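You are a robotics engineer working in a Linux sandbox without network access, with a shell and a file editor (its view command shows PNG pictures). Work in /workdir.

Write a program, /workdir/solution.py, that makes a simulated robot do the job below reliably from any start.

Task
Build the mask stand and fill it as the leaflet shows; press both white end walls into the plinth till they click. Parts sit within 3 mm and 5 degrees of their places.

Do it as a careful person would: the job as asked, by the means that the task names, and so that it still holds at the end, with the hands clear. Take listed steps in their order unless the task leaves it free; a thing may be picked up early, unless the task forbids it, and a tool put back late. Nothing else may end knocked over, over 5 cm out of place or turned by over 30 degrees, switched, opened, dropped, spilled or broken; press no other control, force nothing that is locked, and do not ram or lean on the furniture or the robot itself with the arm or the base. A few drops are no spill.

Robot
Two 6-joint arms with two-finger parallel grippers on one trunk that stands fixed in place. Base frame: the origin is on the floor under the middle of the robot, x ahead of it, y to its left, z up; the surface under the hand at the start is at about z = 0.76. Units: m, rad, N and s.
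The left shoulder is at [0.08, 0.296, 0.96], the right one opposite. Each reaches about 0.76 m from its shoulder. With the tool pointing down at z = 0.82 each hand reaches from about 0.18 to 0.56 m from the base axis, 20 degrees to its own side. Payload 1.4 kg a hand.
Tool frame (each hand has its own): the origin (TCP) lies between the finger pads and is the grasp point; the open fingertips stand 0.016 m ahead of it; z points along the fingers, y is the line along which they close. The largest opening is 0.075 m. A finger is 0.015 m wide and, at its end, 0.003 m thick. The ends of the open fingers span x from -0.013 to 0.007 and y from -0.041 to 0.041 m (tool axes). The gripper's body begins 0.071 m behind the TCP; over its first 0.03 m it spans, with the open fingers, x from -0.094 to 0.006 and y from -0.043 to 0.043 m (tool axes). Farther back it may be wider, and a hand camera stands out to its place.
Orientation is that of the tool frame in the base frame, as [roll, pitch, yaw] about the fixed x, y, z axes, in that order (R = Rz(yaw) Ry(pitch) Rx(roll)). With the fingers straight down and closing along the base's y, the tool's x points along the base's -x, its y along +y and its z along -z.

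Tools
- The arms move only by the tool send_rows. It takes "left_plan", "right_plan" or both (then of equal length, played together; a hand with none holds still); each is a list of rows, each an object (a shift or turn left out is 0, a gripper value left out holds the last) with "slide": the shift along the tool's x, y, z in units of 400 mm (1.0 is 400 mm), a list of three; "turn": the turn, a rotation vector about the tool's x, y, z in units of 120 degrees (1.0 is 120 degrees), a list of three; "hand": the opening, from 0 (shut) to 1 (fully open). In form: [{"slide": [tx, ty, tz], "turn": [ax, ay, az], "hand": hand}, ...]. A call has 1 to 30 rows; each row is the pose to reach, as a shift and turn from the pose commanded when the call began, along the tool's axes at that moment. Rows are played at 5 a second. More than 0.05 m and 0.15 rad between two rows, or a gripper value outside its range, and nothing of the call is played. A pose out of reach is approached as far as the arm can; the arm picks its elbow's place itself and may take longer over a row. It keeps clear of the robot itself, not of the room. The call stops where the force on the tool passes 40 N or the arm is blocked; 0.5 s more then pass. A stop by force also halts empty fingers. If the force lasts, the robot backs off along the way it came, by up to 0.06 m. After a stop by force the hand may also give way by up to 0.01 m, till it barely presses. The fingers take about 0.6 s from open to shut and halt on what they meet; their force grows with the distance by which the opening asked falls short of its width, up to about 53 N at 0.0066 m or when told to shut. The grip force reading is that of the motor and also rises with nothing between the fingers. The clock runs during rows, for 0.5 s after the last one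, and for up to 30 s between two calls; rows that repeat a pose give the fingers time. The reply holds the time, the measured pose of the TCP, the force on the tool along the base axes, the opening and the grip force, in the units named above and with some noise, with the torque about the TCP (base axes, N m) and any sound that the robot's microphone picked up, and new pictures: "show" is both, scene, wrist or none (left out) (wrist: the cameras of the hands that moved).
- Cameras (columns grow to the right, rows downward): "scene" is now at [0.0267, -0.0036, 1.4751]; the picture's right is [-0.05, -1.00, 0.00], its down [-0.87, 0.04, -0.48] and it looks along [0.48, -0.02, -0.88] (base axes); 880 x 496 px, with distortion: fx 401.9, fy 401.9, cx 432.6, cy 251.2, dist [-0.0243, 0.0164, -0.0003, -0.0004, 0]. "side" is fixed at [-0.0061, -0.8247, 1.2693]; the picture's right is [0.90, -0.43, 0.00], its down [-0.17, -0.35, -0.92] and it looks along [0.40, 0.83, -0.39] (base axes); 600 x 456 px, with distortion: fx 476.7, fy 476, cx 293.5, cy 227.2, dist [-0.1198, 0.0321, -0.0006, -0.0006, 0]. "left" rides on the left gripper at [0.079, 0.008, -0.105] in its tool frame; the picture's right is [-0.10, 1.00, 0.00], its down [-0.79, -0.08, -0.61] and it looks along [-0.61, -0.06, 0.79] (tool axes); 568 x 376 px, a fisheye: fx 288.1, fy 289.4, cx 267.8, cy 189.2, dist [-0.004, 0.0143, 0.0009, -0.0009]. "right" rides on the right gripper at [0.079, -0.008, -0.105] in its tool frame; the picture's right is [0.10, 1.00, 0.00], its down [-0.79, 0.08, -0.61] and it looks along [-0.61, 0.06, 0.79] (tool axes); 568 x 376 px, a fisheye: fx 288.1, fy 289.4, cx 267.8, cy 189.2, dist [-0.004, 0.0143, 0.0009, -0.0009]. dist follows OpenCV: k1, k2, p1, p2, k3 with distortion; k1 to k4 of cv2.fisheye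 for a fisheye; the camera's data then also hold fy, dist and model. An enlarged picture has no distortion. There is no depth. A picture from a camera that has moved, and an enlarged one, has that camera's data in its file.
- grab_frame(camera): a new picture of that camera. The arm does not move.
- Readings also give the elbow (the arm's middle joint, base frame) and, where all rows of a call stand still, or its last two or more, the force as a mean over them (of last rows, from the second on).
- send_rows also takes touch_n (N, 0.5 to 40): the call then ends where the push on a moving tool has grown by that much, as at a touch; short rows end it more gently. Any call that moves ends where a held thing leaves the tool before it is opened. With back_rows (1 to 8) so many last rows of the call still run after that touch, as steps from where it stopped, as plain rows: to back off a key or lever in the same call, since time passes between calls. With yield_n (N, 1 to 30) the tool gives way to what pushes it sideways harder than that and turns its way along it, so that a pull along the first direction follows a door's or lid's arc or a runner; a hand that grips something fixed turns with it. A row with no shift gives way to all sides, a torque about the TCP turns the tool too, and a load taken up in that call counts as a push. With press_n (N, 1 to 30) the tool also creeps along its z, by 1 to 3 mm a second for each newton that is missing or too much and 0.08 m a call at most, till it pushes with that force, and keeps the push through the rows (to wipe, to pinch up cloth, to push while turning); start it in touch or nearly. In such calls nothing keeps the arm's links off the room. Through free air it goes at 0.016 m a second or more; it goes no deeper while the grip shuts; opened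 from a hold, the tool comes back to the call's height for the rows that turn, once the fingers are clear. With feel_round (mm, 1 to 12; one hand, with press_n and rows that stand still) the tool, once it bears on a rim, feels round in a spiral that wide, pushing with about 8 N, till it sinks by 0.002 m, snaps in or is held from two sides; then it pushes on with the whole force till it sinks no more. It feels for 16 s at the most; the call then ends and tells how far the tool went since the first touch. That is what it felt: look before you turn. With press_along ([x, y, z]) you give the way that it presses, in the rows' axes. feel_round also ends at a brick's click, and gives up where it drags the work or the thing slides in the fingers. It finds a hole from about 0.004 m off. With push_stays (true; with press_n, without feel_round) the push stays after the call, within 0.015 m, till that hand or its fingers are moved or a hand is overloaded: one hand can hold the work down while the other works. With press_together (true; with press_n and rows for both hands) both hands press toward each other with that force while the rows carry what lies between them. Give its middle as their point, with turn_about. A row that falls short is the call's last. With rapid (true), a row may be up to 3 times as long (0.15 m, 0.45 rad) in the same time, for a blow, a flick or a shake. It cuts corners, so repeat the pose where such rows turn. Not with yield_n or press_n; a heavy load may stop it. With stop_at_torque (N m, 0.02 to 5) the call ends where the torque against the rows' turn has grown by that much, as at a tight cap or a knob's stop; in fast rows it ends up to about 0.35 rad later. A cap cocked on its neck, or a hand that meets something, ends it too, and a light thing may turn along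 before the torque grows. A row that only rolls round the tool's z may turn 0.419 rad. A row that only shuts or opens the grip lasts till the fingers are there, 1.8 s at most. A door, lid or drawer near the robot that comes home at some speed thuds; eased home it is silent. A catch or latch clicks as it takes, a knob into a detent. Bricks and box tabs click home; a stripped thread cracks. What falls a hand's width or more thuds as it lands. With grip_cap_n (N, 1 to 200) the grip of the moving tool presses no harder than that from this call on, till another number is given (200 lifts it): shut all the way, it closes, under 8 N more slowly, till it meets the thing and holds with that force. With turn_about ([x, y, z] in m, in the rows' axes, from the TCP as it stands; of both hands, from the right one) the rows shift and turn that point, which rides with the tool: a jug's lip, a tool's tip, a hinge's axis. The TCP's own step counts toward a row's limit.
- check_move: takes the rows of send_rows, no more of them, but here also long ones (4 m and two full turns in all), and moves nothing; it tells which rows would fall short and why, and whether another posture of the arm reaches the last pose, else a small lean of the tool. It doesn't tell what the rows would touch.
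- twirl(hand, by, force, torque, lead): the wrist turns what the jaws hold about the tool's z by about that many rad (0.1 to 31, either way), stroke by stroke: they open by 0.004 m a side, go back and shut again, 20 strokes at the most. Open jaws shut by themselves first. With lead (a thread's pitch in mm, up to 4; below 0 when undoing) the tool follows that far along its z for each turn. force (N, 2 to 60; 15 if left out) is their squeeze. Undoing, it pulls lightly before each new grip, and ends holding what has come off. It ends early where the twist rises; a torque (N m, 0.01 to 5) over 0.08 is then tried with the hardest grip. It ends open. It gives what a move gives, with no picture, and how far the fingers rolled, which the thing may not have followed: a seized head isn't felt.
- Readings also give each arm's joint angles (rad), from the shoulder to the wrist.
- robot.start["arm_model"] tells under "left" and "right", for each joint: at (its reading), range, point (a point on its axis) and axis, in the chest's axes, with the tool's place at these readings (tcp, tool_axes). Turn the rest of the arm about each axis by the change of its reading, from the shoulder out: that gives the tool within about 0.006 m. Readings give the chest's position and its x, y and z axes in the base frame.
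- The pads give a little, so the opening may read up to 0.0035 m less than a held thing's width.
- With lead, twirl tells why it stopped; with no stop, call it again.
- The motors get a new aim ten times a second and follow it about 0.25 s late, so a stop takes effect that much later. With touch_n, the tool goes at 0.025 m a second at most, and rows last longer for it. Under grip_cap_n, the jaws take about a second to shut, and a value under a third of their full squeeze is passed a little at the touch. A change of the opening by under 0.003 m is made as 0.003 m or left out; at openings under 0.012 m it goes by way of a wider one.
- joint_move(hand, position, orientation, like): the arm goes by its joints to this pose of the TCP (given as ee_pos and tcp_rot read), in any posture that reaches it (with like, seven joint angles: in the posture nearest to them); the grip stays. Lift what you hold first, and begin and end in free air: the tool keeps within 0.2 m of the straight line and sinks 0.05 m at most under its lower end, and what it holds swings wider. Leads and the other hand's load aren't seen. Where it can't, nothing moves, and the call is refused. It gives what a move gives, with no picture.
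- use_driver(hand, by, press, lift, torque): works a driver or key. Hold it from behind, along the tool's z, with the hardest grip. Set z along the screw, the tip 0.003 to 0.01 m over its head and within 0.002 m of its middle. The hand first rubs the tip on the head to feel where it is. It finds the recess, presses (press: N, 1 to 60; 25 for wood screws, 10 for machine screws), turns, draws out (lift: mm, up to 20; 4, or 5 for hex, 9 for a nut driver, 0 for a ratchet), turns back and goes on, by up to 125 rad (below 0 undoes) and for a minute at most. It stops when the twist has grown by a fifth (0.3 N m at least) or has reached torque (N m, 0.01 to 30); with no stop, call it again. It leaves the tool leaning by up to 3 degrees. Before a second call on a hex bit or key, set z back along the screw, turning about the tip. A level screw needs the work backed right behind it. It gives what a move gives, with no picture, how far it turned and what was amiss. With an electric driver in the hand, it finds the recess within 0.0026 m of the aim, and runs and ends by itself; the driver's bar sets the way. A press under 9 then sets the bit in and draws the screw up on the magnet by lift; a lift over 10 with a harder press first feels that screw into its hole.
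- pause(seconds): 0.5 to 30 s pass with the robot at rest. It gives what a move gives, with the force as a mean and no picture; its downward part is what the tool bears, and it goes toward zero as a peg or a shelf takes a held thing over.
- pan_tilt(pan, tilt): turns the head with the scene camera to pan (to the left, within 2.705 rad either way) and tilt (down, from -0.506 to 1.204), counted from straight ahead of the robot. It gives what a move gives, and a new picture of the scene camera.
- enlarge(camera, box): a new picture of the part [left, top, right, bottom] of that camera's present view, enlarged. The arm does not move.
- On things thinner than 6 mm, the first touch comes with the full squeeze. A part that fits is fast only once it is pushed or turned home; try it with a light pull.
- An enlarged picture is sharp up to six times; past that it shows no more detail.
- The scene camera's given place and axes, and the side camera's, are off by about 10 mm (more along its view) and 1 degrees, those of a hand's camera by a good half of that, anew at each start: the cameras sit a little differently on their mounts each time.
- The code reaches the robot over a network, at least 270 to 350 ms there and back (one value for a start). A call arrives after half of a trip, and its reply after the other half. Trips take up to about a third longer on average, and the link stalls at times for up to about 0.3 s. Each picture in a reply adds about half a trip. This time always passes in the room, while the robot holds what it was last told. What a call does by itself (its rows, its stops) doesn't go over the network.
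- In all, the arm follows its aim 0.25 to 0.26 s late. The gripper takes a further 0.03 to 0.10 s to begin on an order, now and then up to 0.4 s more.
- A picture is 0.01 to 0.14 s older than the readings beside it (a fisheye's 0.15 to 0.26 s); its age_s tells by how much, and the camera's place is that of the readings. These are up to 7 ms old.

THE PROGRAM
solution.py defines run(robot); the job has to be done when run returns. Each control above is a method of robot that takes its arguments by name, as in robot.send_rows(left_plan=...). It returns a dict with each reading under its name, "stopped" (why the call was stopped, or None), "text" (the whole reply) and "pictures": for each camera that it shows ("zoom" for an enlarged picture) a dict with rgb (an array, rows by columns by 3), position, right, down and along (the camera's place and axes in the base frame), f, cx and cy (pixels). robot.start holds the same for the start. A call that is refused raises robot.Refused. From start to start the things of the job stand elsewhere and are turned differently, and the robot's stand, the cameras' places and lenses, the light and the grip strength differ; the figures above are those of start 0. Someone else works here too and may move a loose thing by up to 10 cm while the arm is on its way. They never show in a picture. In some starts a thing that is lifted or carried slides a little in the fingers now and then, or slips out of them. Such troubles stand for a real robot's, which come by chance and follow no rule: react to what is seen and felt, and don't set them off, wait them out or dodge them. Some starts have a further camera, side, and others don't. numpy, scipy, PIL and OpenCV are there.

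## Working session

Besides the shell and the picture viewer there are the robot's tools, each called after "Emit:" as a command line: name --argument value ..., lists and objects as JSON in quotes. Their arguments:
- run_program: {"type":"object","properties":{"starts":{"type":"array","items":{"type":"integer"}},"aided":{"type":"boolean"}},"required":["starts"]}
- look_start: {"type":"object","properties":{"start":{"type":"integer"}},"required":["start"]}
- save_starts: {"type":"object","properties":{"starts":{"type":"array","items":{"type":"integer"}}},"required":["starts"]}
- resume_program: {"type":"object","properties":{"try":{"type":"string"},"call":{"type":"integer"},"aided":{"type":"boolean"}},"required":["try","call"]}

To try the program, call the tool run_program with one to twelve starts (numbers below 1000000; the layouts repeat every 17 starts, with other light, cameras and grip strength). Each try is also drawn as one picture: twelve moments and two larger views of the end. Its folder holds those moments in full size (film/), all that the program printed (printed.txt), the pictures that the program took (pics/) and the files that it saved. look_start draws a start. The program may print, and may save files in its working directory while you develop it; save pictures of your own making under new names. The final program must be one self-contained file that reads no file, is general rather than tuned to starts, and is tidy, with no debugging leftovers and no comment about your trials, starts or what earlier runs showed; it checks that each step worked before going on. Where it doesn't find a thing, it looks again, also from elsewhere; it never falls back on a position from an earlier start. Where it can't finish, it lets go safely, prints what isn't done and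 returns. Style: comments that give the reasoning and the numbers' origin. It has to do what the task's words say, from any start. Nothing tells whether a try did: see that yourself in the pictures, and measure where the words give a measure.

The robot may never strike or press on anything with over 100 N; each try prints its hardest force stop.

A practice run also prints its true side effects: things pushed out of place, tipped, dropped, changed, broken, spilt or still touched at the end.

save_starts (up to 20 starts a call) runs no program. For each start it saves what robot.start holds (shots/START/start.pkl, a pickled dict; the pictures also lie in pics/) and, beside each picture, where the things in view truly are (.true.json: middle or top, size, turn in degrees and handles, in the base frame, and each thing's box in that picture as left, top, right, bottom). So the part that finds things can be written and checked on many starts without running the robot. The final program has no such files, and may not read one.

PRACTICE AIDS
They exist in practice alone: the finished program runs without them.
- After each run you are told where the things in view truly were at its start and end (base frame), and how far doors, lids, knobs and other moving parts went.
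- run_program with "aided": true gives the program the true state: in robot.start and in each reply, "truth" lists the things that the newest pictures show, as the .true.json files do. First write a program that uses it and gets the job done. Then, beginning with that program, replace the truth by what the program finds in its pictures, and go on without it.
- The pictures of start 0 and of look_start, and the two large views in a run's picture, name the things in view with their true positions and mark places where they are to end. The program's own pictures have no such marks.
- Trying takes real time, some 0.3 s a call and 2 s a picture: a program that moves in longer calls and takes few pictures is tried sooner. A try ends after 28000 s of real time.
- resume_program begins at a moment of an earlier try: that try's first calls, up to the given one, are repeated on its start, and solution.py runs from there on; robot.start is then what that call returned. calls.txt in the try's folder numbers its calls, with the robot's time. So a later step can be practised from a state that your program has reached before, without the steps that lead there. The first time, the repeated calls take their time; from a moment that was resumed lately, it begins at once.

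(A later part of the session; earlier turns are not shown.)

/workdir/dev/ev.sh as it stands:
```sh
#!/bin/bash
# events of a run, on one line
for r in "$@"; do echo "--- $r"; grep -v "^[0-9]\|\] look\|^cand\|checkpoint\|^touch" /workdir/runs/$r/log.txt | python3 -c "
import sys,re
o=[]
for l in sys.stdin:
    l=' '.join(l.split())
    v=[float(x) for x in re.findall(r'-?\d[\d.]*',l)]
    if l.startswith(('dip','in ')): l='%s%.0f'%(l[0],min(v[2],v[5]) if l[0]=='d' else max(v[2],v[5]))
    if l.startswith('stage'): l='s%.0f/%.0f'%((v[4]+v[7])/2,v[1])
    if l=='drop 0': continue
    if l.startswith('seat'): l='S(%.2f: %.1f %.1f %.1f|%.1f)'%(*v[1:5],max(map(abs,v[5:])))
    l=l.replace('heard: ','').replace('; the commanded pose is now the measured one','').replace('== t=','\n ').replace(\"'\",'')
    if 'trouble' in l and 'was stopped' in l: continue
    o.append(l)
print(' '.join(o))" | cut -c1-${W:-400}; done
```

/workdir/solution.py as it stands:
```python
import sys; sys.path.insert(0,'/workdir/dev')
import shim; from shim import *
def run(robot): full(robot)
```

Emit:
run_program --starts '[55,59,60,62,35,44]'

```text
start 55: the program ran to its end; ended at 701 s after 213 calls; force stops 0; side effects: none; picture: runs/032_start55/film.png
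truly, at the start (base frame, m): green panel middle [0.4, 0.267, 0.794], turned -90.0 degrees; orange panel middle [0.455, 0.267, 0.8], turned -90.0 degrees; blue panel middle [0.51, 0.267, 0.806], turned -90.0 degrees; yellow mask bundle middle [0.573, 0.265, 0.813], turned -90.0 degrees; blue mask bundle middle [0.653, 0.167, 0.817], turned 68.0 degrees; header rail middle [0.361, -0.144, 0.793], turned 91.0 degrees; grooved end wall middle [0.455, -0.16, 0.836], turned -90.0 degrees; grooved end wall middle [0.455, -0.245, 0.836], turned -90.0 degrees; mask stand plinth middle [0.475, 0.02, 0.782], turned -90.0 degrees; grey parts board middle [0.515, 0.03, 0.773], turned -90.0 degrees; wet wipe pack middle [0.434, 0.538, 0.785], turned -40.0 degrees; travel wipe sachet middle [0.453, 0.588, 0.815], turned -78.0 degrees; kitchen scale tare button middle [0.654, -0.505, 0.779], slid to -0.0 (shut 0.0, open 0.002)
truly, at the end (base frame, m): green panel middle [0.4, 0.267, 0.794], turned -90.0 degrees; orange panel middle [0.455, 0.267, 0.8], turned -90.0 degrees; blue panel middle [0.51, 0.267, 0.806], turned -90.0 degrees; yellow mask bundle middle [0.573, 0.265, 0.813], turned -90.0 degrees; blue mask bundle middle [0.653, 0.167, 0.817], turned 68.0 degrees; header rail middle [0.361, -0.144, 0.793], turned 91.0 degrees; grooved end wall middle [0.455, -0.16, 0.836], turned -90.0 degrees; grooved end wall middle [0.463, -0.245, 0.836], turned -93.0 degrees; wet wipe pack middle [0.434, 0.538, 0.785], turned -40.0 degrees; travel wipe sachet middle [0.453, 0.588, 0.815], turned -78.0 degrees; travel wipe sachet middle [0.383, 0.716, 0.766], turned -126.0 degrees; wet wipe pack middle [0.514, 0.609, 0.785], turned -37.0 degrees; travel wipe sachet middle [0.403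, 0.747, 0.778], turned -114.0 degrees; wet wipe pack middle [0.602, 0.559, 0.836], turned -7.0 degrees; kitchen scale tare button middle [0.654, -0.505, 0.779], slid to -0.0 (shut 0.0, open 0.002)
truly, parts that move: kitchen scale tare button slides from 0 (shut) to 2 (open) mm: -0 at the start, -0 to -0 on the way, -0 at the end
Not finished: the hands can't pass the left wall on.
Not done: the left wall is not in its place.
Not done: the right wall is not in its place.
Not done: the blue panel is not in its place.
Not done: the orange panel is not in its place.
Not done: the green panel is not in its place.
Not done: the yellow bundle is not in its place.
Not done: the blue bundle is not in its place.
Not done: the header rail is not in its place.
Not done: not both walls were heard to click and stay so.
# end t=701 real=916 calls=213

start 59: the program ran to its end; ended at 1684 s after 638 calls; force stops 0; side effects: none; picture: runs/032_start59/film.png
truly, at the start (base frame, m): green panel middle [0.35, 0.167, 0.794], turned -90.0 degrees; orange panel middle [0.405, 0.167, 0.8], turned -90.0 degrees; blue panel middle [0.46, 0.167, 0.806], turned -90.0 degrees; yellow mask bundle middle [0.54, 0.211, 0.813], turned -91.0 degrees; blue mask bundle middle [0.609, 0.068, 0.817], turned -106.0 degrees; header rail middle [0.653, -0.268, 0.766], turned 87.0 degrees; grooved end wall middle [0.405, -0.26, 0.836], turned -90.0 degrees; grooved end wall middle [0.405, -0.345, 0.836], turned -90.0 degrees; mask stand plinth middle [0.425, -0.08, 0.782], turned -90.0 degrees; grey parts board middle [0.465, -0.07, 0.773], turned -90.0 degrees; wet wipe pack middle [0.384, 0.438, 0.785], turned -40.0 degrees; travel wipe sachet middle [0.403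, 0.488, 0.815], turned -78.0 degrees; wet wipe pack middle [0.552, 0.459, 0.836], turned -7.0 degrees
truly, at the end (base frame, m): green panel middle [0.378, -0.083, 0.816], turned -90.0 degrees; orange panel middle [0.426, -0.083, 0.822], turned -90.0 degrees; blue panel middle [0.473, -0.083, 0.828], turned -90.0 degrees; yellow mask bundle middle [0.402, -0.082, 0.835], turned -90.0 degrees; blue mask bundle middle [0.451, -0.083, 0.839], turned -90.0 degrees; header rail middle [0.653, -0.268, 0.766], turned 87.0 degrees; grooved end wall middle [0.425, -0.18, 0.844], turned -90.0 degrees; grooved end wall middle [0.425, 0.016, 0.844], turned -90.0 degrees; travel wipe sachet middle [0.403, 0.488, 0.815], turned -78.0 degrees; wet wipe pack middle [0.384, 0.438, 0.785], turned -40.0 degrees; travel wipe sachet middle [0.333, 0.616, 0.766], turned -126.0 degrees; travel wipe sachet middle [0.353, 0.647, 0.778], turned -114.0 degrees; wet wipe pack middle [0.464, 0.509, 0.785], turned -37.0 degrees; wet wipe pack middle [0.552, 0.459, 0.836], turned -7.0 degrees; wet wipe pack middle [0.547, 0.598, 0.834], turned -165.0 degrees; wet wipe pack middle [0.514, 0.606, 0.785], turned -33.0 degrees
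truly, parts that move: kitchen scale tare button slides from 0 (shut) to 2 (open) mm: -0 at the start, -0 to -0 on the way, -0 at the end
Not finished: no hand can take the header rail to its place.
Not done: the header rail is not in its place.
# end t=1684 real=1977 calls=638

start 60: the program ran to its end; ended at 1400 s after 523 calls; force stops 1, the hardest at 40 N; side effects: none; picture: runs/032_start60/film.png
truly, at the start (base frame, m): green panel middle [0.35, 0.117, 0.794], turned -90.0 degrees; orange panel middle [0.405, 0.117, 0.8], turned -90.0 degrees; blue panel middle [0.46, 0.117, 0.806], turned -90.0 degrees; yellow mask bundle middle [0.603, -0.12, 0.813], turned 92.0 degrees; blue mask bundle middle [0.612, 0.089, 0.817], turned 71.0 degrees; header rail middle [0.541, -0.28, 0.793], turned -94.0 degrees; grooved end wall middle [0.405, -0.31, 0.836], turned -90.0 degrees; grooved end wall middle [0.405, -0.395, 0.836], turned -90.0 degrees; travel wipe sachet middle [0.403, 0.438, 0.815], turned -78.0 degrees; wet wipe pack middle [0.384, 0.388, 0.785], turned -40.0 degrees; mask stand plinth middle [0.425, -0.13, 0.782], turned -90.0 degrees; travel wipe sachet middle [0.333, 0.566, 0.766], turned -126.0 degrees; travel wipe sachet middle [0.353, 0.597, 0.778], turned -114.0 degrees; wet wipe pack middle [0.464, 0.459, 0.785], turned -37.0 degrees; grey parts board middle [0.465, -0.12, 0.773], turned -90.0 degrees; wet wipe pack middle [0.552, 0.409, 0.836], turned -7.0 degrees
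truly, at the end (base frame, m): green panel middle [0.378, -0.13, 0.816], turned -90.0 degrees; orange panel middle [0.425, -0.13, 0.822], turned -90.0 degrees; blue panel middle [0.471, -0.13, 0.828], turned -90.0 degrees; yellow mask bundle middle [0.402, -0.132, 0.835], turned 90.0 degrees; blue mask bundle middle [0.448, -0.13, 0.839], turned 90.0 degrees; header rail middle [0.425, -0.13, 0.911], turned -90.0 degrees; grooved end wall middle [0.424, -0.228, 0.844], turned -90.0 degrees; grooved end wall middle [0.424, -0.032, 0.844], turned -90.0 degrees; travel wipe sachet middle [0.403, 0.438, 0.815], turned -78.0 degrees; wet wipe pack middle [0.384, 0.388, 0.785], turned -40.0 degrees; travel wipe sachet middle [0.333, 0.566, 0.766], turned -126.0 degrees; travel wipe sachet middle [0.353, 0.597, 0.778], turned -114.0 degrees; wet wipe pack middle [0.464, 0.459, 0.785], turned -37.0 degrees; wet wipe pack middle [0.552, 0.409, 0.836], turned -7.0 degrees; wet wipe pack middle [0.547, 0.548, 0.834], turned -165.0 degrees; wet wipe pack middle [0.514, 0.556, 0.785], turned -33.0 degrees
truly, parts that move: kitchen scale tare button slides from 0 (shut) to 2 (open) mm: -0 at the start, -0 to -0 on the way, -0 at the end
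# end t=1399 real=1617 calls=523

start 62: the program ran to its end; ended at 1769 s after 663 calls; force stops 0; side effects: none; picture: runs/032_start62/film.png
truly, at the start (base frame, m): green panel middle [0.4, 0.168, 0.794], turned -90.0 degrees; orange panel middle [0.455, 0.168, 0.8], turned -90.0 degrees; blue panel middle [0.51, 0.168, 0.806], turned -90.0 degrees; yellow mask bundle middle [0.576, 0.219, 0.813], turned 97.0 degrees; blue mask bundle middle [0.637, 0.165, 0.817], turned -90.0 degrees; header rail middle [0.698, -0.184, 0.773], turned 106.0 degrees; grooved end wall middle [0.455, -0.26, 0.836], turned -90.0 degrees; grooved end wall middle [0.455, -0.345, 0.836], turned -90.0 degrees; mask stand plinth middle [0.475, -0.08, 0.782], turned -90.0 degrees; grey parts board middle [0.515, -0.07, 0.773], turned -90.0 degrees; wet wipe pack middle [0.434, 0.438, 0.785], turned -40.0 degrees; travel wipe sachet middle [0.453, 0.488, 0.815], turned -78.0 degrees
truly, at the end (base frame, m): green panel middle [0.429, -0.08, 0.818], turned -90.0 degrees; orange panel middle [0.476, -0.08, 0.823], turned -90.0 degrees; blue panel middle [0.522, -0.08, 0.828], turned -90.0 degrees; yellow mask bundle middle [0.452, -0.079, 0.835], turned 90.0 degrees; blue mask bundle middle [0.607, 0.162, 0.787], turned -89.0 degrees; header rail middle [0.698, -0.184, 0.773], turned 106.0 degrees; grooved end wall middle [0.475, -0.178, 0.845], turned -90.0 degrees; grooved end wall middle [0.476, 0.017, 0.845], turned -90.0 degrees; travel wipe sachet middle [0.453, 0.488, 0.815], turned -78.0 degrees; wet wipe pack middle [0.434, 0.438, 0.785], turned -40.0 degrees; travel wipe sachet middle [0.383, 0.616, 0.766], turned -126.0 degrees; travel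 wipe sachet middle [0.403, 0.647, 0.778], turned -114.0 degrees; wet wipe pack middle [0.514, 0.509, 0.785], turned -37.0 degrees; wet wipe pack middle [0.602, 0.459, 0.836], turned -7.0 degrees; wet wipe pack middle [0.597, 0.598, 0.834], turned -165.0 degrees; wet wipe pack middle [0.564, 0.606, 0.785], turned -33.0 degrees
truly, parts that move: kitchen scale tare button slides from 0 (shut) to 2 (open) mm: -0 at the start, -0 to -0 on the way, -0 at the end
Not finished: the blue bundle is lying down.
Not done: the blue bundle is not in its place.
Not done: the header rail is not in its place.
Not done: not both walls were heard to click and stay so.
# end t=1769 real=2017 calls=663

start 35: the program ran to its end; ended at 666 s after 209 calls; force stops 0; side effects: none; picture: runs/032_start35/film.png
truly, at the start (base frame, m): green panel middle [0.3, 0.217, 0.794], turned -90.0 degrees; orange panel middle [0.355, 0.218, 0.8], turned -90.0 degrees; blue panel middle [0.41, 0.218, 0.806], turned -90.0 degrees; yellow mask bundle middle [0.477, 0.263, 0.813], turned -106.0 degrees; blue mask bundle middle [0.546, 0.246, 0.817], turned 93.0 degrees; header rail middle [0.526, -0.02, 0.793], turned -120.0 degrees; grooved end wall middle [0.355, -0.21, 0.836], turned -90.0 degrees; grooved end wall middle [0.355, -0.295, 0.836], turned -90.0 degrees; mask stand plinth middle [0.375, -0.03, 0.782], turned -90.0 degrees; grey parts board middle [0.415, -0.02, 0.773], turned -90.0 degrees; wet wipe pack middle [0.334, 0.488, 0.785], turned -40.0 degrees; travel wipe sachet middle [0.353, 0.538, 0.815], turned -78.0 degrees; wet wipe pack middle [0.502, 0.509, 0.836], turned -7.0 degrees; wet wipe pack middle [0.414, 0.559, 0.785], turned -37.0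 degrees; wet wipe pack middle [0.608, 0.462, 0.785], turned -4.0 degrees; wet wipe pack middle [0.592, 0.565, 0.876], turned -87.0 degrees
truly, at the end (base frame, m): green panel middle [0.3, 0.218, 0.794], turned -90.0 degrees; orange panel middle [0.355, 0.218, 0.8], turned -90.0 degrees; blue panel middle [0.41, 0.218, 0.806], turned -90.0 degrees; yellow mask bundle middle [0.477, 0.263, 0.813], turned -106.0 degrees; blue mask bundle middle [0.546, 0.246, 0.817], turned 93.0 degrees; header rail middle [0.526, -0.02, 0.793], turned -120.0 degrees; grooved end wall middle [0.366, -0.21, 0.836], turned -90.0 degrees; grooved end wall middle [0.355, -0.295, 0.836], turned -90.0 degrees; travel wipe sachet middle [0.353, 0.538, 0.815], turned -78.0 degrees; wet wipe pack middle [0.334, 0.488, 0.785], turned -40.0 degrees; wet wipe pack middle [0.414, 0.559, 0.785], turned -37.0 degrees; wet wipe pack middle [0.502, 0.509, 0.836], turned -7.0 degrees; travel wipe sachet middle [0.283, 0.666, 0.766], turned -126.0 degrees; travel wipe sachet middle [0.303, 0.697, 0.778], turned -114.0 degrees; wet wipe pack middle [0.497, 0.648, 0.834], turned -165.0 degrees; wet wipe pack middle [0.464, 0.656, 0.785], turned -33.0 degrees
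truly, parts that move: kitchen scale tare button slides from 0 (shut) to 2 (open) mm: -0 at the start, -0 to -0 on the way, -0 at the end
Not finished: the hands can't pass the left wall on.
Not done: the left wall is not in its place.
Not done: the right wall is not in its place.
Not done: the blue panel is not in its place.
Not done: the orange panel is not in its place.
Not done: the green panel is not in its place.
Not done: the yellow bundle is not in its place.
Not done: the blue bundle is not in its place.
Not done: the header rail is not in its place.
Not done: not both walls were heard to click and stay so.
# end t=666 real=895 calls=209

start 44: the program ran to its end; ended at 1118 s after 381 calls; force stops 0; side effects: none; picture: runs/032_start44/film.png
truly, at the start (base frame, m): green panel middle [0.35, 0.167, 0.794], turned -90.0 degrees; orange panel middle [0.405, 0.167, 0.8], turned -90.0 degrees; blue panel middle [0.46, 0.168, 0.806], turned -90.0 degrees; yellow mask bundle middle [0.523, 0.165, 0.813], turned -90.0 degrees; blue mask bundle middle [0.611, 0.063, 0.817], turned 93.0 degrees; header rail middle [0.325, -0.274, 0.793], turned -92.0 degrees; grooved end wall middle [0.405, -0.26, 0.836], turned -90.0 degrees; grooved end wall middle [0.405, -0.345, 0.836], turned -90.0 degrees; mask stand plinth middle [0.425, -0.08, 0.782], turned -90.0 degrees; grey parts board middle [0.465, -0.07, 0.773], turned -90.0 degrees; wet wipe pack middle [0.384, 0.438, 0.785], turned -40.0 degrees; travel wipe sachet middle [0.403, 0.488, 0.815], turned -78.0 degrees; wet wipe pack middle [0.552, 0.459, 0.836], turned -7.0 degrees; wet wipe pack middle [0.464, 0.509, 0.785], turned -37.0 degrees
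truly, at the end (base frame, m): green panel middle [0.378, -0.08, 0.816], turned -90.0 degrees; orange panel middle [0.426, -0.08, 0.822], turned -90.0 degrees; blue panel middle [0.472, -0.08, 0.828], turned -90.0 degrees; yellow mask bundle middle [0.402, -0.079, 0.835], turned -90.0 degrees; blue mask bundle middle [0.611, 0.063, 0.817], turned 93.0 degrees; header rail middle [0.325, -0.274, 0.793], turned -92.0 degrees; grooved end wall middle [0.425, 0.018, 0.844], turned -90.0 degrees; grooved end wall middle [0.425, -0.178, 0.844], turned -90.0 degrees; travel wipe sachet middle [0.403, 0.488, 0.815], turned -78.0 degrees; wet wipe pack middle [0.384, 0.438, 0.785], turned -40.0 degrees; travel wipe sachet middle [0.333, 0.616, 0.766], turned -126.0 degrees; wet wipe pack middle [0.464, 0.509, 0.785], turned -37.0 degrees; travel wipe sachet middle [0.353, 0.647, 0.778], turned -114.0 degrees; wet wipe pack middle [0.552, 0.459, 0.836], turned -7.0 degrees; wet wipe pack middle [0.547, 0.598, 0.834], turned -165.0 degrees; wet wipe pack middle [0.514, 0.606, 0.785], turned -33.0 degrees
truly, parts that move: kitchen scale tare button slides from 0 (shut) to 2 (open) mm: -0 at the start, -0 to -0 on the way, -0 at the end
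Not finished: the left arm can't reach that far.
Not done: the blue bundle is not in its place.
Not done: the header rail is not in its place.
# end t=1118 real=1369 calls=381
```

```bash
cd /workdir/dev; W=700 ./ev.sh 032_start55 032_start35 032_start44 2>&1 | cut -c1-700
```

```text
--- 032_start55

 62 [left wall] plan left wall 2.1 skid -0.54 6 d5 d4 d0 d0 d-1 d0 d0 d-1 d-0 trouble the left wall does not go in 
 333 [left wall] skid -0.54 5 d1 d-1 d-1 d-0 d0 d-1 d0 d0 d-0 trouble the left wall does not go in 
 600 [left wall] trouble the hands cant pass the left wall on 
 630 [left wall] trouble the hands cant pass the left wall on 
 645 [left wall] trouble the hands cant pass the left wall on 
 660 [left wall] trouble the hands cant pass the left wall on Not finished: the hands cant pass the left wall on. Not done: the left wall is not in its place. Not done: the right wall is not in its place. Not done: the blue panel is not in its place. Not done: the orange panel is not in its place. Not done: the green panel is not in its place. Not done: the yellow bundle is not in its place. Not done: the blue bundle is not in its place. Not done: the header rail is not in its place. Not done: not both walls were heard to click and stay so. # end t=701 real=916 calls=213
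--- 032_start35

 69 [left wall] plan left wall 1.0 skid 0.62 5 d-1 d-0 d-0 d-0 d0 d-1 d-1 d-0 d0 trouble the left wall does not go in 
 317 [left wall] skid 0.78 5 d-1 d-0 d-0 d-0 d-1 d-1 d-0 d-0 d-0 trouble the left wall does not go in 
 565 [left wall] trouble the hands cant pass the left wall on 
 592 [left wall] trouble the hands cant pass the left wall on 
 608 [left wall] trouble the hands cant pass the left wall on 
 624 [left wall] trouble the hands cant pass the left wall on Not finished: the hands cant pass the left wall on. Not done: the left wall is not in its place. Not done: the right wall is not in its place. Not done: the blue panel is not in its place. Not done: the orange panel is not in its place. Not done: the green panel is not in its place. Not done: the yellow bundle is not in its place. Not done: the blue bundle is not in its place. Not done: the header rail is not in its place. Not done: not both walls were heard to click and stay so. # end t=666 real=895 calls=209
--- 032_start44

 71 [left wall] plan left wall 1.0 skid 0.51 5 d-0 d0 d-0 d-10 i-8 s3/0 [70] snap click 20.0 30 S(0.97: 0.8 0.1 0.5|0.3) 
 242 [right wall] plan right wall 0.9 skid -0.22 3 d0 d-1 d-0 d0 d-9 i-10 [140] snap click 36 45 S(0.94: 0.2 -0.2 0.2|0.1) 
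 433 [blue panel] plan blue panel 1.9 d-12 i-16 s67/0 s36/0 s16/6 s0/6 S(0.96: 0.4 0.0 -0.0|0.6) 
 540 [orange panel] plan orange panel 1.4 d-14 i-14 s60/0 s34/2 s10/5 s-0/4 S(0.98: 0.3 0.0 -0.4|0.2) 
 646 [green panel] plan green panel 1.3 [257] pop d-17 i-17 s64/0 s43/5 s10/1 s2/3 S(0.97: 0.5 0.0 -0.1|0.5) again left wall None [300] snap again right wall 28.0 
 814 [yellow bundle] plan yellow bundle 1.8 d-14 i-15 s13/0 s0/0 S(0.94: 0.8 -0.6 -0.1|0.3) S(0.91: 0.7 0.4 -0.1|0.2) S(0.97: 0.9 0.3 -0.4|0.2) 
 940 [blue bundle] plan blue bundle 3.8 trouble the left arm cant reach that far 
 971 [blue bundle] plan blue bundle 3.8 trouble the left arm cant reach that far 
 1001 [blue bundle] plan blue bundle 3.8 trouble the left arm cant reach that far 
 1031 [blue bundle] plan blue bundle 3.8 trouble the left arm cant reach that far 
 1060 [blue bundle] plan blue bundle 3.8 trouble the left arm cant reach that far 
 1089 [blue bundle] plan blue bundle 3.8 trouble the left arm cant reach that far Not finished: the left arm cant reach that far. Not done: the blue bundle is not in its place. Not done: the header rail is not in its place. # end t=1118 real=1369 calls=381
```

```bash
cd /workdir/dev; W=600 ./ev.sh 032_start59 032_start62 032_start60 2>&1 | cut -c1-600
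```

```text
--- 032_start59

 68 [left wall] plan left wall 1.1 skid -0.4 5 d-0 d-0 d-1 d-1 d-0 d-1 d0 d-1 d-0 trouble the left wall does not go in 
 333 [left wall] skid -0.49 5 d-0 d-1 d-0 d-1 d-1 d-1 d-10 i-6 s3/0 [171] snap click 28.0 31 S(0.86: 1.2 0.2 0.1|0.4) 
 550 [right wall] plan right wall 0.9 skid -0.13 3 d-1 d-1 d-10 i-9 s4/1 [224] snap click 36 45 S(0.91: 0.3 -0.5 -0.2|0.2) 
 685 [blue panel] plan blue panel 2.9 drop 0.015 d-11 i-12 s69/0 s38/0 [264] pop s22/6 s15/6 S(0.97: 1.1 -0.0 -0.8|0.7) 
 794 [orange panel] plan orange panel 1.5 d-1 d-17 i-15 s62/0 s39/5 s12/3 s6/7 s7/12 s7/18 trouble the orange panel jams 
 936 [orange panel] d-15 i-9 s64/0 s38/1 s15/6 s3/7 S(0.98: 0.2 0.0 -0.2|0.1) 
 1028 [green panel] plan green panel 1.3 d-11 i-10 s76/0 s53/4 s25/5 s2/6 S(0.98: 0.6 0.0 0.0|0.7) regain 27 [1.2, -0.5, 24.2] again left wall None [435] snap again right wall 28 
 1191 [yellow bundle] plan yellow bundle 2.1 d-17 i-13 s18/0 s0/0 S(0.90: -0.2 -0.1 -0.4|0.3) S(0.91: -0.4 -0.0 -0.5|0.1) 
 1319 [blue bundle] plan blue bundle 3.8 d-6 i-8 s86/6 s54/3 s24/4 s6/4 S(0.88: 1.3 2.2 -0.1|0.1) S(0.89: 2.5 2.1 -0.1|0.2) S(0.85: 1.8 1.5 -0.1|0.3) S(0.87: 2.4 1.5 -0.1|0.3) S(0.86: 2.3 1.6 -0.1|0.3) S(0.94: 4.9 1.2 -0.7|0.2) trouble the blue bundle does not sit in its place 
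 1526 [blue bundle] plan blue bundle 2.8 S(0.89: -2.0 -0.4 -0.2|0.3) S(0.91: -1.4 -1.2 -0.1|0.2) S(0.86: -1.1 1.3 -0.1|0.2) S(0.91: -1.0 -0.6 -0.2|0.3) S(0.89: -1.1 -0.2 -0.2|0.3) S(0.96: 1.7 -0.7 -0.5|0.3) 
 1638 [header rail] plan header rail inf trouble no hand can take the header rail to its place 
 1647 [header rail] plan header rail inf trouble no hand can take the header rail to its place 
 1654 [header rail] plan header rail inf trouble no hand can take the header rail to its place 
 1662 [header rail] plan header rail inf trouble no hand can take the header rail to its place 
 1669 [header rail] plan header rail inf trouble no hand can take the header rail to its place 
 1676 [header rail] plan header rail inf trouble no hand can take the header rail to its place Not finished: no hand can take the header rail to its place. Not done: the header rail is not in its place. # end t=1684 real=1977 calls=638
--- 032_start62

 67 [left wall] plan left wall 1.2 skid 0.42 6 d-1 d-0 d-1 d-9 i-8 s3/0 click None 23 S(0.89: 1.5 0.0 0.8|0.6) 
 244 [right wall] plan right wall 1.0 skid 0.25 3 d-2 d3 d-1 d-10 i-9 click None 31 S(0.94: 0.3 -0.2 1.1|0.4) regain 28 [-1.2, 0.1, 24.5] again left wall None regain 28 [-1.3, 0.1, 24.4] again left wall None [160] stopped in row 5 (left hand): the arm was blocked (hand on something outside) regain 14 [0.6, -0.9, 0.1] again right wall None regain 26 [-0.3, 0.6, 24.0] again left wall None regain 39 [-0.3, -0.7, 32.7] again right wall None 
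 522 [blue panel] plan blue panel 4.7 drop 0.03 d-14 i-16 s64/0 s43/5 s35/7 s31/7 S(0.99: 0.2 0.0 2.4|1.0) trouble the blue panel does not sit in its place 
 652 [blue panel] plan orange panel 2.9 trouble the orange panel slid in the fingers 
 702 [blue panel] plan green panel 2.0 trouble the green panel slid in the fingers 
 758 [blue panel] plan blue panel 3.2 s2/3 S(0.96: -0.7 0.0 3.4|1.1) trouble the blue panel does not sit in its place 
 831 [blue panel] plan orange panel 3.4 drop 0.015 d-4 i5 d-2 i3 d2 d-2 i5 d3 d-11 i-14 s56/0 s30/2 s17/6 S(0.97: 0.1 -0.0 3.1|0.8) trouble the orange panel does not sit in its place 
 1088 [blue panel] plan green panel 2.1 d-14 i-10 s72/0 s51/6 s23/6 s2/11 S(0.98: 0.4 -0.0 0.6|0.1) 
 1194 [blue panel] plan blue panel 3.3 drop 0.015 S(0.98: -0.0 -0.0 -0.3|0.2) 
 1247 [orange panel] plan orange panel 1.7 S(0.97: -0.9 -0.0 0.2|0.3) 
 1293 [yellow bundle] plan yellow bundle 7.8 handover left [0.49 0.01 1.08] [-0.68 0.73 0.01] [ 0. -35. 63.] handover right [ 0.49 -0.14 0.99] [-0.52 0.2 0.83] [ 0. 15. 81.] d-14 i-12 s20/0 s-0/0 S(0.95: 1.7 -1.1 -0.1|0.2) S(0.94: 1.6 -0.7 -0.1|0.2) S(0.96: 0.7 -1.6 -0.1|0.1) S(0.94: 1.6 -1.1 -0.1|0.1) S(0.96: 0.9 -0.5 -0.1|0.1) S(0.95: 3.2 -0.9 -0.6|0.2) trouble the yellow bundle does not sit in its place 
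 1591 [yellow bundle] plan blue bundle 9.5 [599] stopped in row 1 (left hand): the held thing left the tool 
 1635 [yellow bundle] stale blue bundle 83 0.5180722891566265 plan yellow bundle 2.0 S(0.87: -3.0 2.5 -0.2|0.2) S(0.88: -1.0 1.1 -0.2|0.2) S(0.89: -1.8 1.4 -0.2|0.2) S(0.96: -0.5 1.2 -0.7|0.2) 
 1729 [blue bundle] trouble the blue bundle is lying down 
 1738 [blue bundle] trouble the blue bundle is lying down 
 1746 [blue bundle] trouble the blue bundle is lying down 
 1754 [blue bundle] trouble the blue bundle is lying down 
 1761 [blue bundle] trouble the blue bundle is lying down Not finished: the blue bundle is lying down. Not done: the blue bundle is not in its place. Not done: the header rail is not in its place. Not done: not both walls were heard to click and stay so. # end t=1769 real=2017 calls=663
--- 032_start60

 61 [left wall] plan left wall 1.0 skid -0.24 5 d-0 d-1 d-1 d-1 d-10 i-10 [72] snap click 20 37 S(0.99: 1.2 0.2 0.1|0.4) 
 246 [right wall] plan right wall 0.8 skid -0.13 3 d-1 d-5 i-12 click None 45 S(0.91: 0.7 -0.3 1.2|0.5) regain 13 [-3.8, 3.8, 10.9] again right wall None [146] snap [146] stopped in row 5 (right hand): the force on the tool passed its limit at 40 N (the readings are from after the stop) regain 45 [-1.1, -0.4, 1.2] again right wall 45 
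 426 [blue panel] plan blue panel 3.3 drop 0.015 d-17 i-14 s67/0 s41/1 s19/4 s16/6 S(0.97: 0.5 0.0 0.3|0.3) 
 550 [orange panel] plan orange panel 2.2 d-11 i-11 s65/0 s44/7 s16/7 s-4/6 S(0.96: 0.3 0.0 0.7|0.1) 
 657 [green panel] plan green panel 1.8 d-13 i-13 s67/0 s48/8 [274] pop s16/4 s1/5 S(0.96: 0.3 0.0 -0.1|0.3) again left wall None [303] snap again right wall 20 
 818 [yellow bundle] plan yellow bundle 5.6 handover right [0.38 0.06 0.98] [-0.35 -0.26 0.9 ] [ 0. 30. 81.] d-7 i-7 s30/3 s2/4 S(0.84: 1.0 -2.1 -0.0|0.3) S(0.80: 3.4 -1.7 0.1|0.2) S(0.83: -1.0 -2.3 -0.0|0.4) S(0.81: 2.6 -2.7 -0.0|0.4) S(0.83: 0.3 -1.8 -0.0|0.3) S(0.94: 0.5 -1.6 0.3|0.2) 
 1053 [blue bundle] plan blue bundle 3.7 d-6 i-8 s82/3 s46/0 s15/0 s4/2 S(0.91: -0.3 1.4 -0.1|0.3) S(0.89: -0.1 1.4 -0.1|0.5) S(0.87: 0.8 1.3 -0.1|0.6) S(0.89: 0.5 1.4 -0.1|0.5) S(0.84: 1.2 0.3 -0.1|0.3) S(0.93: 2.2 0.5 0.3|0.4) trouble the blue bundle does not sit in its place 
 1271 [blue bundle] plan blue bundle 2.6 S(0.84: -1.8 0.8 -0.1|0.5) S(0.92: 0.2 0.2 0.2|0.2) 
 1328 [header rail] plan header rail 1.4 d-4 i-9 S(1.00: 0.2 -0.6 1.8|0.8) # end t=1399 real=1617 calls=523
```

```bash
cd /workdir/runs/032_start35; sed -n '/^plan left wall/,/^trouble/p' log.txt | cut -c1-230 | head -60; ls | head -50 | tr '\n' ' '
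```

```text
plan left wall 1.0
21 r f q [ 0.36 -0.06  2.01  0.76  1.69  0.33] move [1053   99  267 -435  152  396] err [ 0  1  1 -3  0 -1] sag [-1 -1 -1  2 -1  0] [0.3 0.1 -0.5 | -0.0 -0.0 0.1] 
  [23] look r d[0.7 6.9 -1.0 | -0.6 -0.2 0.2] all:1838/0.89 leftwal:484/0.93  0.7s
24 r f q [0.34 0.   2.22 0.5  1.67 0.31] move [ -29   60  204 -265  -18  -17] err [ 1 -1  2  4  1  2] sag [-1 -1 -2  0 -1 -1] [-1.5 -0.3 -0.6 | -0.1 0.3 -0.1] 
  [25] look r d[1.4 0.1 -0.1 | 0.1 0.0 -0.0] all:893/0.88 leftwal:166/0.97  0.5s
28 r f q [ 0.33 -0.04  2.14  0.63  1.67  0.31] move [  0 -43 -85 128   0   0] err [-1  4  4  3  2  0] sag [-1 -3 -3 -1 -2  0] [-1.7 -1.3 -2.6 | -0.3 0.6 -0.1] foot [357.4 -209.3 797.9 | 0.0 0.0 0.0]
  [30] look r d[-0.6 0.1 -0.0 | -0.0 0.0 -0.0] all:1839/0.90 leftwal:442/0.96  grip[-0.2 0.6 -0.4 | 0.1 -0.3 0.1] sd[0.1 0.1 0.1 | 0.0 0.1 0.1] 1.1s
drop 0
32 r f q [0.92 0.75 1.02 1.08 1.83 0.88] move [  583   778 -1123   453   164   568] err [ 0  7  3  0 -1  1] sag [-1 -6 -4 -1 -1 -1] [-0.7 -0.4 -4.0 | -0.3 0.4 -0.0] foot [373.0 70.5 808.7 | 0.0 0.0 0.0]
  [34] look r d[2.0 -5.0 -3.8 | -1.7 -0.1 -0.0] all:1400/0.95 plinth:360/0.98 leftwal:302/0.92  grip[0.3 -0.6 0.6 | 0.1 -0.0 -0.2] sd[0.1 0.1 0.2 | 0.0 0.1 0.1] 0.9s
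skid 0.62 5
35 r f q [0.96 0.65 1.2  0.92 1.91 0.91] move [  48 -103  185 -167   78   33] err [ 0  5 -3  4 -6 -4] sag [-1 -8 -3 -3  1  1] [-1.0 0.2 -2.0 | -0.2 0.4 0.3] foot [378.2 73.5 803.7 | 0.0 0.0 0.0]
  [37] look r d[-0.2 -0.3 -0.9 | -0.0 0.1 0.1] all:1410/0.96 plinth:332/0.99 leftwal:264/0.94  grip[-0.1 -0.7 0.1 | 0.5 0.1 0.2] sd[0.1 0.1 0.2 | 0.0 0.1 0.1] 0.8s
38 r f q [0.97 0.64 1.22 0.89 1.92 0.91] move [  4 -14  23 -23  14   3] err [ 1  3  1  0 -2  0] sag [-1 -9 -4 -3  2  0] [-0.7 0.3 -1.6 | -0.1 0.2 0.1] foot [378.8 73.5 802.0 | 0.0 0.0 0.0]
39 r f q [0.97 0.64 1.22 0.89 1.92 0.92] move [-1 -3 -1  0  2  0] err [ 0  3  3 -1  0  4] sag [ -1 -11  -5  -2   2  -1] [-0.4 -0.3 -2.3 | -0.1 0.2 -0.2] foot [379.2 72.8 801.3 | 0.0 0.0 0.0]
40 r f q [0.97 0.64 1.22 0.9  1.92 0.91] move [ 0 -3 -3  1  0 -4] err [ 0 -1  0  2 -1 -5] sag [ -2 -10  -5  -3   2   1] [-0.4 -0.3 0.4 | -0.2 0.0 0.3] foot [379.4 73.0 804.0 | 0.0 0.0 0.0]
41 r f q [0.97 0.64 1.22 0.89 1.92 0.91] move [ 0  1  0 -2  1  5] err [-2  0  1 -3 -3 -2] sag [ -1 -10  -5  -2   4   2] [0.5 -0.0 -0.3 | 0.1 0.1 0.1] foot [380.2 73.7 803.2 | 0.0 0.0 0.0]
42 r f! q [0.97 0.63 1.25 0.84 1.92 0.91] move [  4  13  38 -48   4   4] err [  0 -19  -5   2   2  -2] sag [ -1 -10  -5  -2   4   2] [1.4 1.1 10.7 | 0.9 -0.8 0.0] foot [383.1 78.4 798.7 | 0.0 0.0 0.0]
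dip [-6.42  9.27 -0.53 -6.27  8.48 12.81]
43 r f! q [0.97 0.63 1.21 0.9  1.92 0.91] move [ -2   5 -44  61  -3  -1] err [ 0 -2  3 -2  1  0] sag [ -1 -10  -5  -2   4   2] [0.2 -0.6 0.3 | -0.0 -0.1 -0.0] foot [380.3 73.0 806.9 | 0.0 0.0 0.0]
  [45] look r d[-0.3 0.0 0.1 | 0.0 0.0 0.0] all:1421/0.96 plinth:346/0.99 leftwal:256/0.95  grip[0.0 -0.0 0.0 | 0.0 0.1 -0.0] sd[0.1 0.1 0.2 | 0.0 0.1 0.1] 0.8s
46 r f q [0.97 0.63 1.22 0.89 1.92 0.91] move [  0   3   8 -11   0   1] err [-2 -4  1 -4 -2 -4] sag [ 0 -9 -6  0  5  4] [1.2 -0.0 1.6 | 0.3 -0.2 0.1] foot [381.4 74.1 805.1 | 0.0 0.0 0.0]
47 r f q [0.97 0.63 1.23 0.9  1.92 0.92] move [ 2  4 -1  4  2  4] err [-1 -2  5  4  1  3] sag [ 1 -8 -8 -2  4  2] [-0.4 -2.0 -0.7 | -0.3 0.2 -0.2] foot [379.3 70.9 803.1 | 0.0 0.0 0.0]
48 r f q [0.97 0.64 1.22 0.89 1.92 0.91] move [ 1  2 -5 -4 -1 -3] err [ 2 -1 -3 -1  3 -2] sag [ 0 -8 -6 -2  3  3] [0.2 0.9 1.2 | 0.1 -0.3 0.1] foot [380.7 74.6 804.8 | 0.0 0.0 0.0]
49 r f q [0.97 0.64 1.22 0.9  1.92 0.91] move [-2  1  3  1 -3  2] err [ 0  0 -1  4  0  1] sag [ 0 -8 -6 -3  3  3] [-0.2 -0.7 0.0 | -0.1 0.1 -0.1] foot [379.6 72.5 803.7 | 0.0 0.0 0.0]
50 r f q [0.97 0.64 1.22 0.89 1.92 0.91] move [ 0  0  1 -4  0 -1] err [-1 -1 -1  3  1  0] sag [ 1 -7 -6 -5  2  3] [0.2 -0.6 0.5 | -0.1 -0.0 -0.1] foot [380.2 72.7 804.2 | 0.0 0.0 0.0]
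51 r f! q [0.97 0.63 1.25 0.84 1.92 0.91] move [  3  14  39 -54  -1   2] err [  1 -16 -11   2   2  -1] sag [ 1 -7 -6 -5  2  3] [1.7 2.3 11.0 | 1.1 -0.9 0.0] foot [383.5 79.9 799.0 | 0.0 0.0 0.0]
dip [-7.93  9.74 -0.3  -7.81  8.93 13.15]
52 r f! q [0.97 0.63 1.22 0.9  1.92 0.91] move [ -3   2 -38  60  -3  -1] err [-1 -1  5 -7 -2 -2] sag [ 1 -7 -6 -5  2  3] [0.5 0.2 -0.7 | 0.2 -0.0 0.1] foot [380.5 74.1 805.8 | 0.0 0.0 0.0]
  [54] look r d[-0.5 0.8 0.1 | -0.1 -0.1 0.1] all:1444/0.96 plinth:357/0.98 leftwal:263/0.94  grip[0.1 0.0 -0.0 | 0.1 0.1 -0.1] sd[0.1 0.1 0.2 | 0.0 0.1 0.1] 0.9s
55 r f q [0.97 0.63 1.23 0.88 1.92 0.91] move [ -1  -3  14 -11   0   2] err [ 0 -1  2 -8 -2 -3] sag [ 0 -7 -7 -1  3  4] [0.5 1.4 0.3 | 0.3 -0.1 0.2] foot [380.7 75.5 803.7 | 0.0 0.0 0.0]
56 r f q [0.97 0.63 1.23 0.89 1.92 0.92] move [ 0  1 -2  8  2  3] err [ 0 -3  3  3  2  3] sag [ 0 -6 -8 -2  2  3] [-0.6 -1.1 0.2 | -0.1 0.0 -0.2] foot [379.4 72.0 803.9 | 0.0 0.0 0.0]
57 r f q [0.96 0.64 1.23 0.89 1.92 0.91] move [ 0  3 -3 -3 -2 -3] err [-1  5 -1  3 -1  1] sag [ 1 -8 -8 -4  3  2] [-0.3 -0.7 -2.3 | -0.3 0.3 -0.1] foot [379.1 72.1 801.4 | 0.0 0.0 0.0]
58 r f q [0.97 0.63 1.22 0.89 1.92 0.92] move [ 1 -5  1 -3  1 -1] err [ 2  3 -7  3  0  3] sag [ 0 -9 -5 -5  3  1] [-0.4 1.5 0.8 | 0.1 -0.0 -0.0] foot [379.7 75.1 804.3 | 0.0 0.0 0.0]
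59 r f q [0.96 0.63 1.23 0.89 1.92 0.91] move [-2 -3  7 -3  0 -3] err [-2 -2 -1  3 -3 -4] sag [ 1 -8 -4 -6  4  3] [0.3 -1.0 0.8 | -0.1 0.1 0.1] foot [380.0 72.4 804.4 | 0.0 0.0 0.0]
60 r f! q [0.97 0.63 1.26 0.84 1.92 0.91] move [  5  15  39 -54   3   7] err [ -1 -16 -11   3  -2  -3] sag [ 1 -8 -4 -6  4  3] [1.8 2.0 10.9 | 1.1 -0.7 0.1] foot [383.1 79.7 798.9 | 0.0 0.0 0.0]
dip [-7.64  9.34 -0.29 -7.65  8.58 12.78]
61 r f! q [0.97 0.63 1.22 0.89 1.92 0.91] move [ -1   1 -37  59   1   1] err [ 0  0 -1 -6 -1 -1] sag [ 1 -8 -4 -6  4  3] [0.9 1.4 0.7 | 0.3 -0.2 0.1] foot [381.2 75.6 807.1 | 0.0 0.0 0.0]
  [63] look r d[0.2 -0.4 -0.1 | 0.0 0.0 0.0] all:1458/0.95 plinth:364/0.99 leftwal:267/0.92  grip[-0.1 0.1 -0.1 | 0.1 0.0 0.0] sd[0.1 0.1 0.2 | 0.0 0.1 0.1] 0.9s
64 r f q [0.97 0.63 1.24 0.88 1.92 0.91] move [ 0 -3 18 -9  2  0] err [ 1  1  5 -5 -2  0] sag [ 0 -9 -6 -4  5  3] [-0.7 0.5 -1.5 | 0.0 0.1 0.1] foot [379.1 73.0 802.1 | 0.0 0.0 0.0]
65 r f q [0.96 0.63 1.23 0.89 1.92 0.91] move [-1 -1 -5  5  2  0] err [-1  3 -6  5  2  2] sag [  1 -10  -4  -7   4   3] [0.6 -0.1 0.5 | -0.1 -0.0 -0.2] foot [380.7 72.2 804.1 | 0.0 0.0 0.0]
66 r f! q [0.97 0.62 1.27 0.83 1.92 0.91] move [  3  11  44 -56  -1   1] err [ -1 -19  -6   3  -2  -1] sag [  1 -10  -4  -7   4   3] [1.1 1.4 10.9 | 1.1 -0.7 0.1] foot [382.4 78.0 798.9 | 0.0 0.0 0.0]
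dip [-6.02  8.56 -0.18 -5.89  7.81 12.8 ]
67 r f! q [0.97 0.63 1.22 0.89 1.92 0.91] move [  0   9 -49  62   1   0] err [ 2 -3  2 -8  1  0] sag [  1 -10  -4  -7   4   3] [0.4 1.7 1.3 | 0.4 -0.3 0.1] foot [381.0 76.0 807.7 | 0.0 0.0 0.0]
  [69] look r d[0.4 -0.3 0.3 | 0.1 -0.0 -0.1] all:1460/0.95 plinth:363/0.98 leftwal:264/0.93  grip[-0.0 0.0 -0.1 | 0.0 0.0 -0.0] sd[0.1 0.1 0.2 | 0.0 0.1 0.1] 0.9s
70 r f q [0.97 0.63 1.23 0.88 1.92 0.91] move [1 9 2 0 0 1] err [-1 -2  3 -5  1 -2] sag [ 1 -9 -5 -4  3  4] [0.8 0.1 0.7 | 0.1 -0.2 0.0] foot [381.2 75.0 804.2 | 0.0 0.0 0.0]
71 r f q [0.97 0.63 1.22 0.89 1.92 0.92] move [ 1  2 -3  5 -1  2] err [ 0 -4  1  4  1  1] sag [ 1 -7 -5 -6  3  3] [-0.3 -0.8 1.6 | 0.0 -0.0 -0.1] foot [379.8 73.7 805.2 | 0.0 0.0 0.0]
72 r f q [0.97 0.63 1.22 0.89 1.92 0.92] move [ 0  4 -1 -4 -1 -1] err [ 1 -2  0  2  1  2] sag [ 1 -6 -5 -7  2  2] [-0.4 -0.3 0.9 | 0.0 -0.0 -0.1] foot [379.7 74.2 804.5 | 0.0 0.0 0.0]
73 r f! q [0.97 0.64 1.25 0.84 1.92 0.91] move [  2  16  38 -53  -1   0] err [  0 -14 -15   3   0  -7] sag [ 1 -6 -5 -7  2  2] [2.1 2.9 11.6 | 1.0 -0.9 0.4] foot [383.7 81.5 799.5 | 0.0 0.0 0.0]
dip [-9.26 10.02  0.21 -9.76  9.21 13.61]
74 r f! q [0.97 0.63 1.22 0.89 1.92 0.91] move [ -4  -4 -27  56  -1   3] err [ 2  2 -2 -4 -2 -3] sag [ 1 -6 -5 -7  2  2] [-0.2 1.7 -0.2 | 0.2 -0.0 0.3] foot [379.8 75.5 806.3 | 0.0 0.0 0.0]
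  [76] look r d[0.2 -0.0 -0.6 | 0.0 0.0 0.0] all:1451/0.95 plinth:359/0.97 leftwal:259/0.94  grip[0.0 -0.0 0.0 | 0.0 0.0 0.0] sd[0.1 0.1 0.2 | 0.0 0.1 0.1] 0.9s
77 r f q [0.97 0.64 1.23 0.88 1.92 0.91] move [-3  0  8 -5  3  2] err [ 1  6 -1 -3  1  1] sag [ 0 -8 -5 -5  2  2] [0.2 0.8 -2.3 | -0.1 0.0 -0.0] foot [381.1 74.0 801.5 | 0.0 0.0 0.0]
78 r f q [0.97 0.64 1.23 0.89 1.92 0.91] move [-1 -6  1  3 -1 -1] err [0 2 1 1 0 0] sag [ 0 -9 -5 -6  2  2] [-0.6 -0.3 -1.5 | -0.2 0.2 0.0] foot [380.1 72.7 802.3 | 0.0 0.0 0.0]
79 r f q [0.97 0.63 1.23 0.88 1.92 0.91] move [ 0 -2 -1 -1  0  0] err [ 4  0  0 -2  3  1] sag [-2 -9 -6 -5  1  1] [-1.0 1.2 -0.2 | -0.0 -0.1 0.1] foot [380.3 74.6 803.5 | 0.0 0.0 0.0]
80 r f q [0.97 0.63 1.23 0.88 1.92 0.91] move [-4  0  0  2 -3 -1] err [-2 -3  7 -9 -1 -4] sag [-1 -8 -8 -1  1  3] [0.8 -0.1 -0.3 | 0.1 -0.1 0.1] foot [382.0 73.7 803.4 | 0.0 0.0 0.0]
81 r f! q [0.97 0.63 1.26 0.83 1.91 0.91] move [  4  16  32 -42   1   6] err [ -2 -18  -5   0  -7  -3] sag [-1 -8 -8 -1  1  3] [0.9 1.8 10.0 | 1.2 -0.4 0.2] foot [382.6 79.7 798.0 | 0.0 0.0 0.0]
dip [-7.63  8.83 -0.85 -7.73  8.13 11.67]
82 r f! q [0.97 0.63 1.21 0.9  1.92 0.91] move [  1   1 -40  61   7   3] err [-2  1 -8  6 -1  0] sag [-1 -8 -8 -1  1  3] [0.7 -0.1 1.7 | 0.0 0.0 -0.0] foot [380.6 73.5 808.3 | 0.0 0.0 0.0]
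  [84] look r d[-1.1 0.9 -0.0 | 0.0 -0.0 0.1] all:1463/0.95 plinth:365/0.99 leftwal:263/0.95  grip[0.1 -0.1 0.1 | 0.1 -0.0 -0.0] sd[0.1 0.1 0.2 | 0.0 0.1 0.1] 1.0s
calls.txt cp_017.pkl cp_103.pkl cp_185.pkl cp_191.pkl cp_195.pkl cp_199.pkl film film.png log.txt o011.jpg o017.jpg o023.jpg o025.jpg o030.jpg o034.jpg o037.jpg o045.jpg o054.jpg o063.jpg o069.jpg o076.jpg o084.jpg o089.jpg o096.jpg o110.jpg o113.jpg o120.jpg o128.jpg o137.jpg o145.jpg o154.jpg o163.jpg o168.jpg o175.jpg pics printed.txt solution.py trace.txt 
```

```bash
cd /workdir/runs; grep -H "left the tool\|slid in\|thud" */log.txt | cut -c1-150; echo; for d in 02[3-9]* 03[0-2]*; do [ -f $d/log.txt ] && echo $d $(grep -h "^click\|^again" $d/log.txt | tr -d '\n' | sed 's/again /,/g; s/ wall//g; s/click/c/g' | cut -c1-150); done; for r in 028 029 030 031; do grep -h "press_n" ${r}*/solution.py | head -3 | cut -c1-200; done
```

```text
011_start6/log.txt:  [90] stopped in row 7 (left hand): the held thing left the tool; the commanded pose is now the measured one
011_start6/log.txt:lib.Trouble: the left arm was stopped: stopped in row 7 (left hand): the held thing left the tool; the commanded pose is now the me
022_start36/log.txt:  [83] heard: thud
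022_start36/log.txt:  [83] stopped in row 11 (right hand): the held thing left the tool; the commanded pose is now the measured one
022_start36/log.txt:trouble the right arm was stopped: stopped in row 11 (right hand): the held thing left the tool; the commanded pose is now the mea
027_start54/log.txt:  [32] stopped in row 6 (right hand): the held thing left the tool; the commanded pose is now the measured one
027_start54/log.txt:trouble the right arm was stopped: stopped in row 6 (right hand): the held thing left the tool; the commanded pose is now the meas
032_start62/log.txt:trouble the orange panel slid in the fingers
032_start62/log.txt:trouble the green panel slid in the fingers
032_start62/log.txt:  [599] stopped in row 1 (left hand): the held thing left the tool; the commanded pose is now the measured one
032_start62/log.txt:trouble the left arm was stopped: stopped in row 1 (left hand): the held thing left the tool; the commanded pose is now the measur

023_start36 c 28c 36,left 28,right None,left 28,right 28
023_start38 c Nonec 28,left 36
023_start40 c 28c 28
023_start41 c 28c 36,left None,right None
024_start40 ,left None,right 20,left None
025_start40 ,left None,right None,left 20,right None,left 20,right None,left 20,right 20
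026_start35 c 28c 36
026_start38 c 20c 28,left None,right 20,left None,right 20,left 20,right 20
026_start41 c 28c 36,left None,right None
026_start43 c 28c 28
026_start44 c 28c 20
026_start48 c 20c 36,left 12,right None
027_start54 c 28c 20,left None,right 20,left 20,right 20
027_start55
027_start57 c Nonec Nonec 28,right None,right 44,left 28,right None,left 28,right 28
027_start59 c 28c 28,left None,right 20
027_start60 c 20c 28
027_start62 c 28c 36
028_start55 c None
028_start57 c 28c None,right None,right 44
029_start55
029_start57
030_start55
031_start55
032_start35
032_start44 c 20.0 30c 36 45,left None,right 28.0
032_start55
032_start59 c 28.0 31c 36 45,left None,right 28
032_start60 c 20 37c None 45,right None,right 45,left None,right 20
032_start62 c None 23c None 31,left None,left None,right None,left None,right None
                    r=rec.send_rows(right_plan=[{}]*10,press_n=30,press_along=(a.order[:3,:3].T@-Z).tolist()); a.note(r); a.adrift=True
                    r=rec.send_rows(right_plan=[{}]*10,press_n=30,press_along=((a.order if _==0 else a.read)[:3,:3].T@-Z).tolist()); a.note(r); a.adrift=True; say(r)
```

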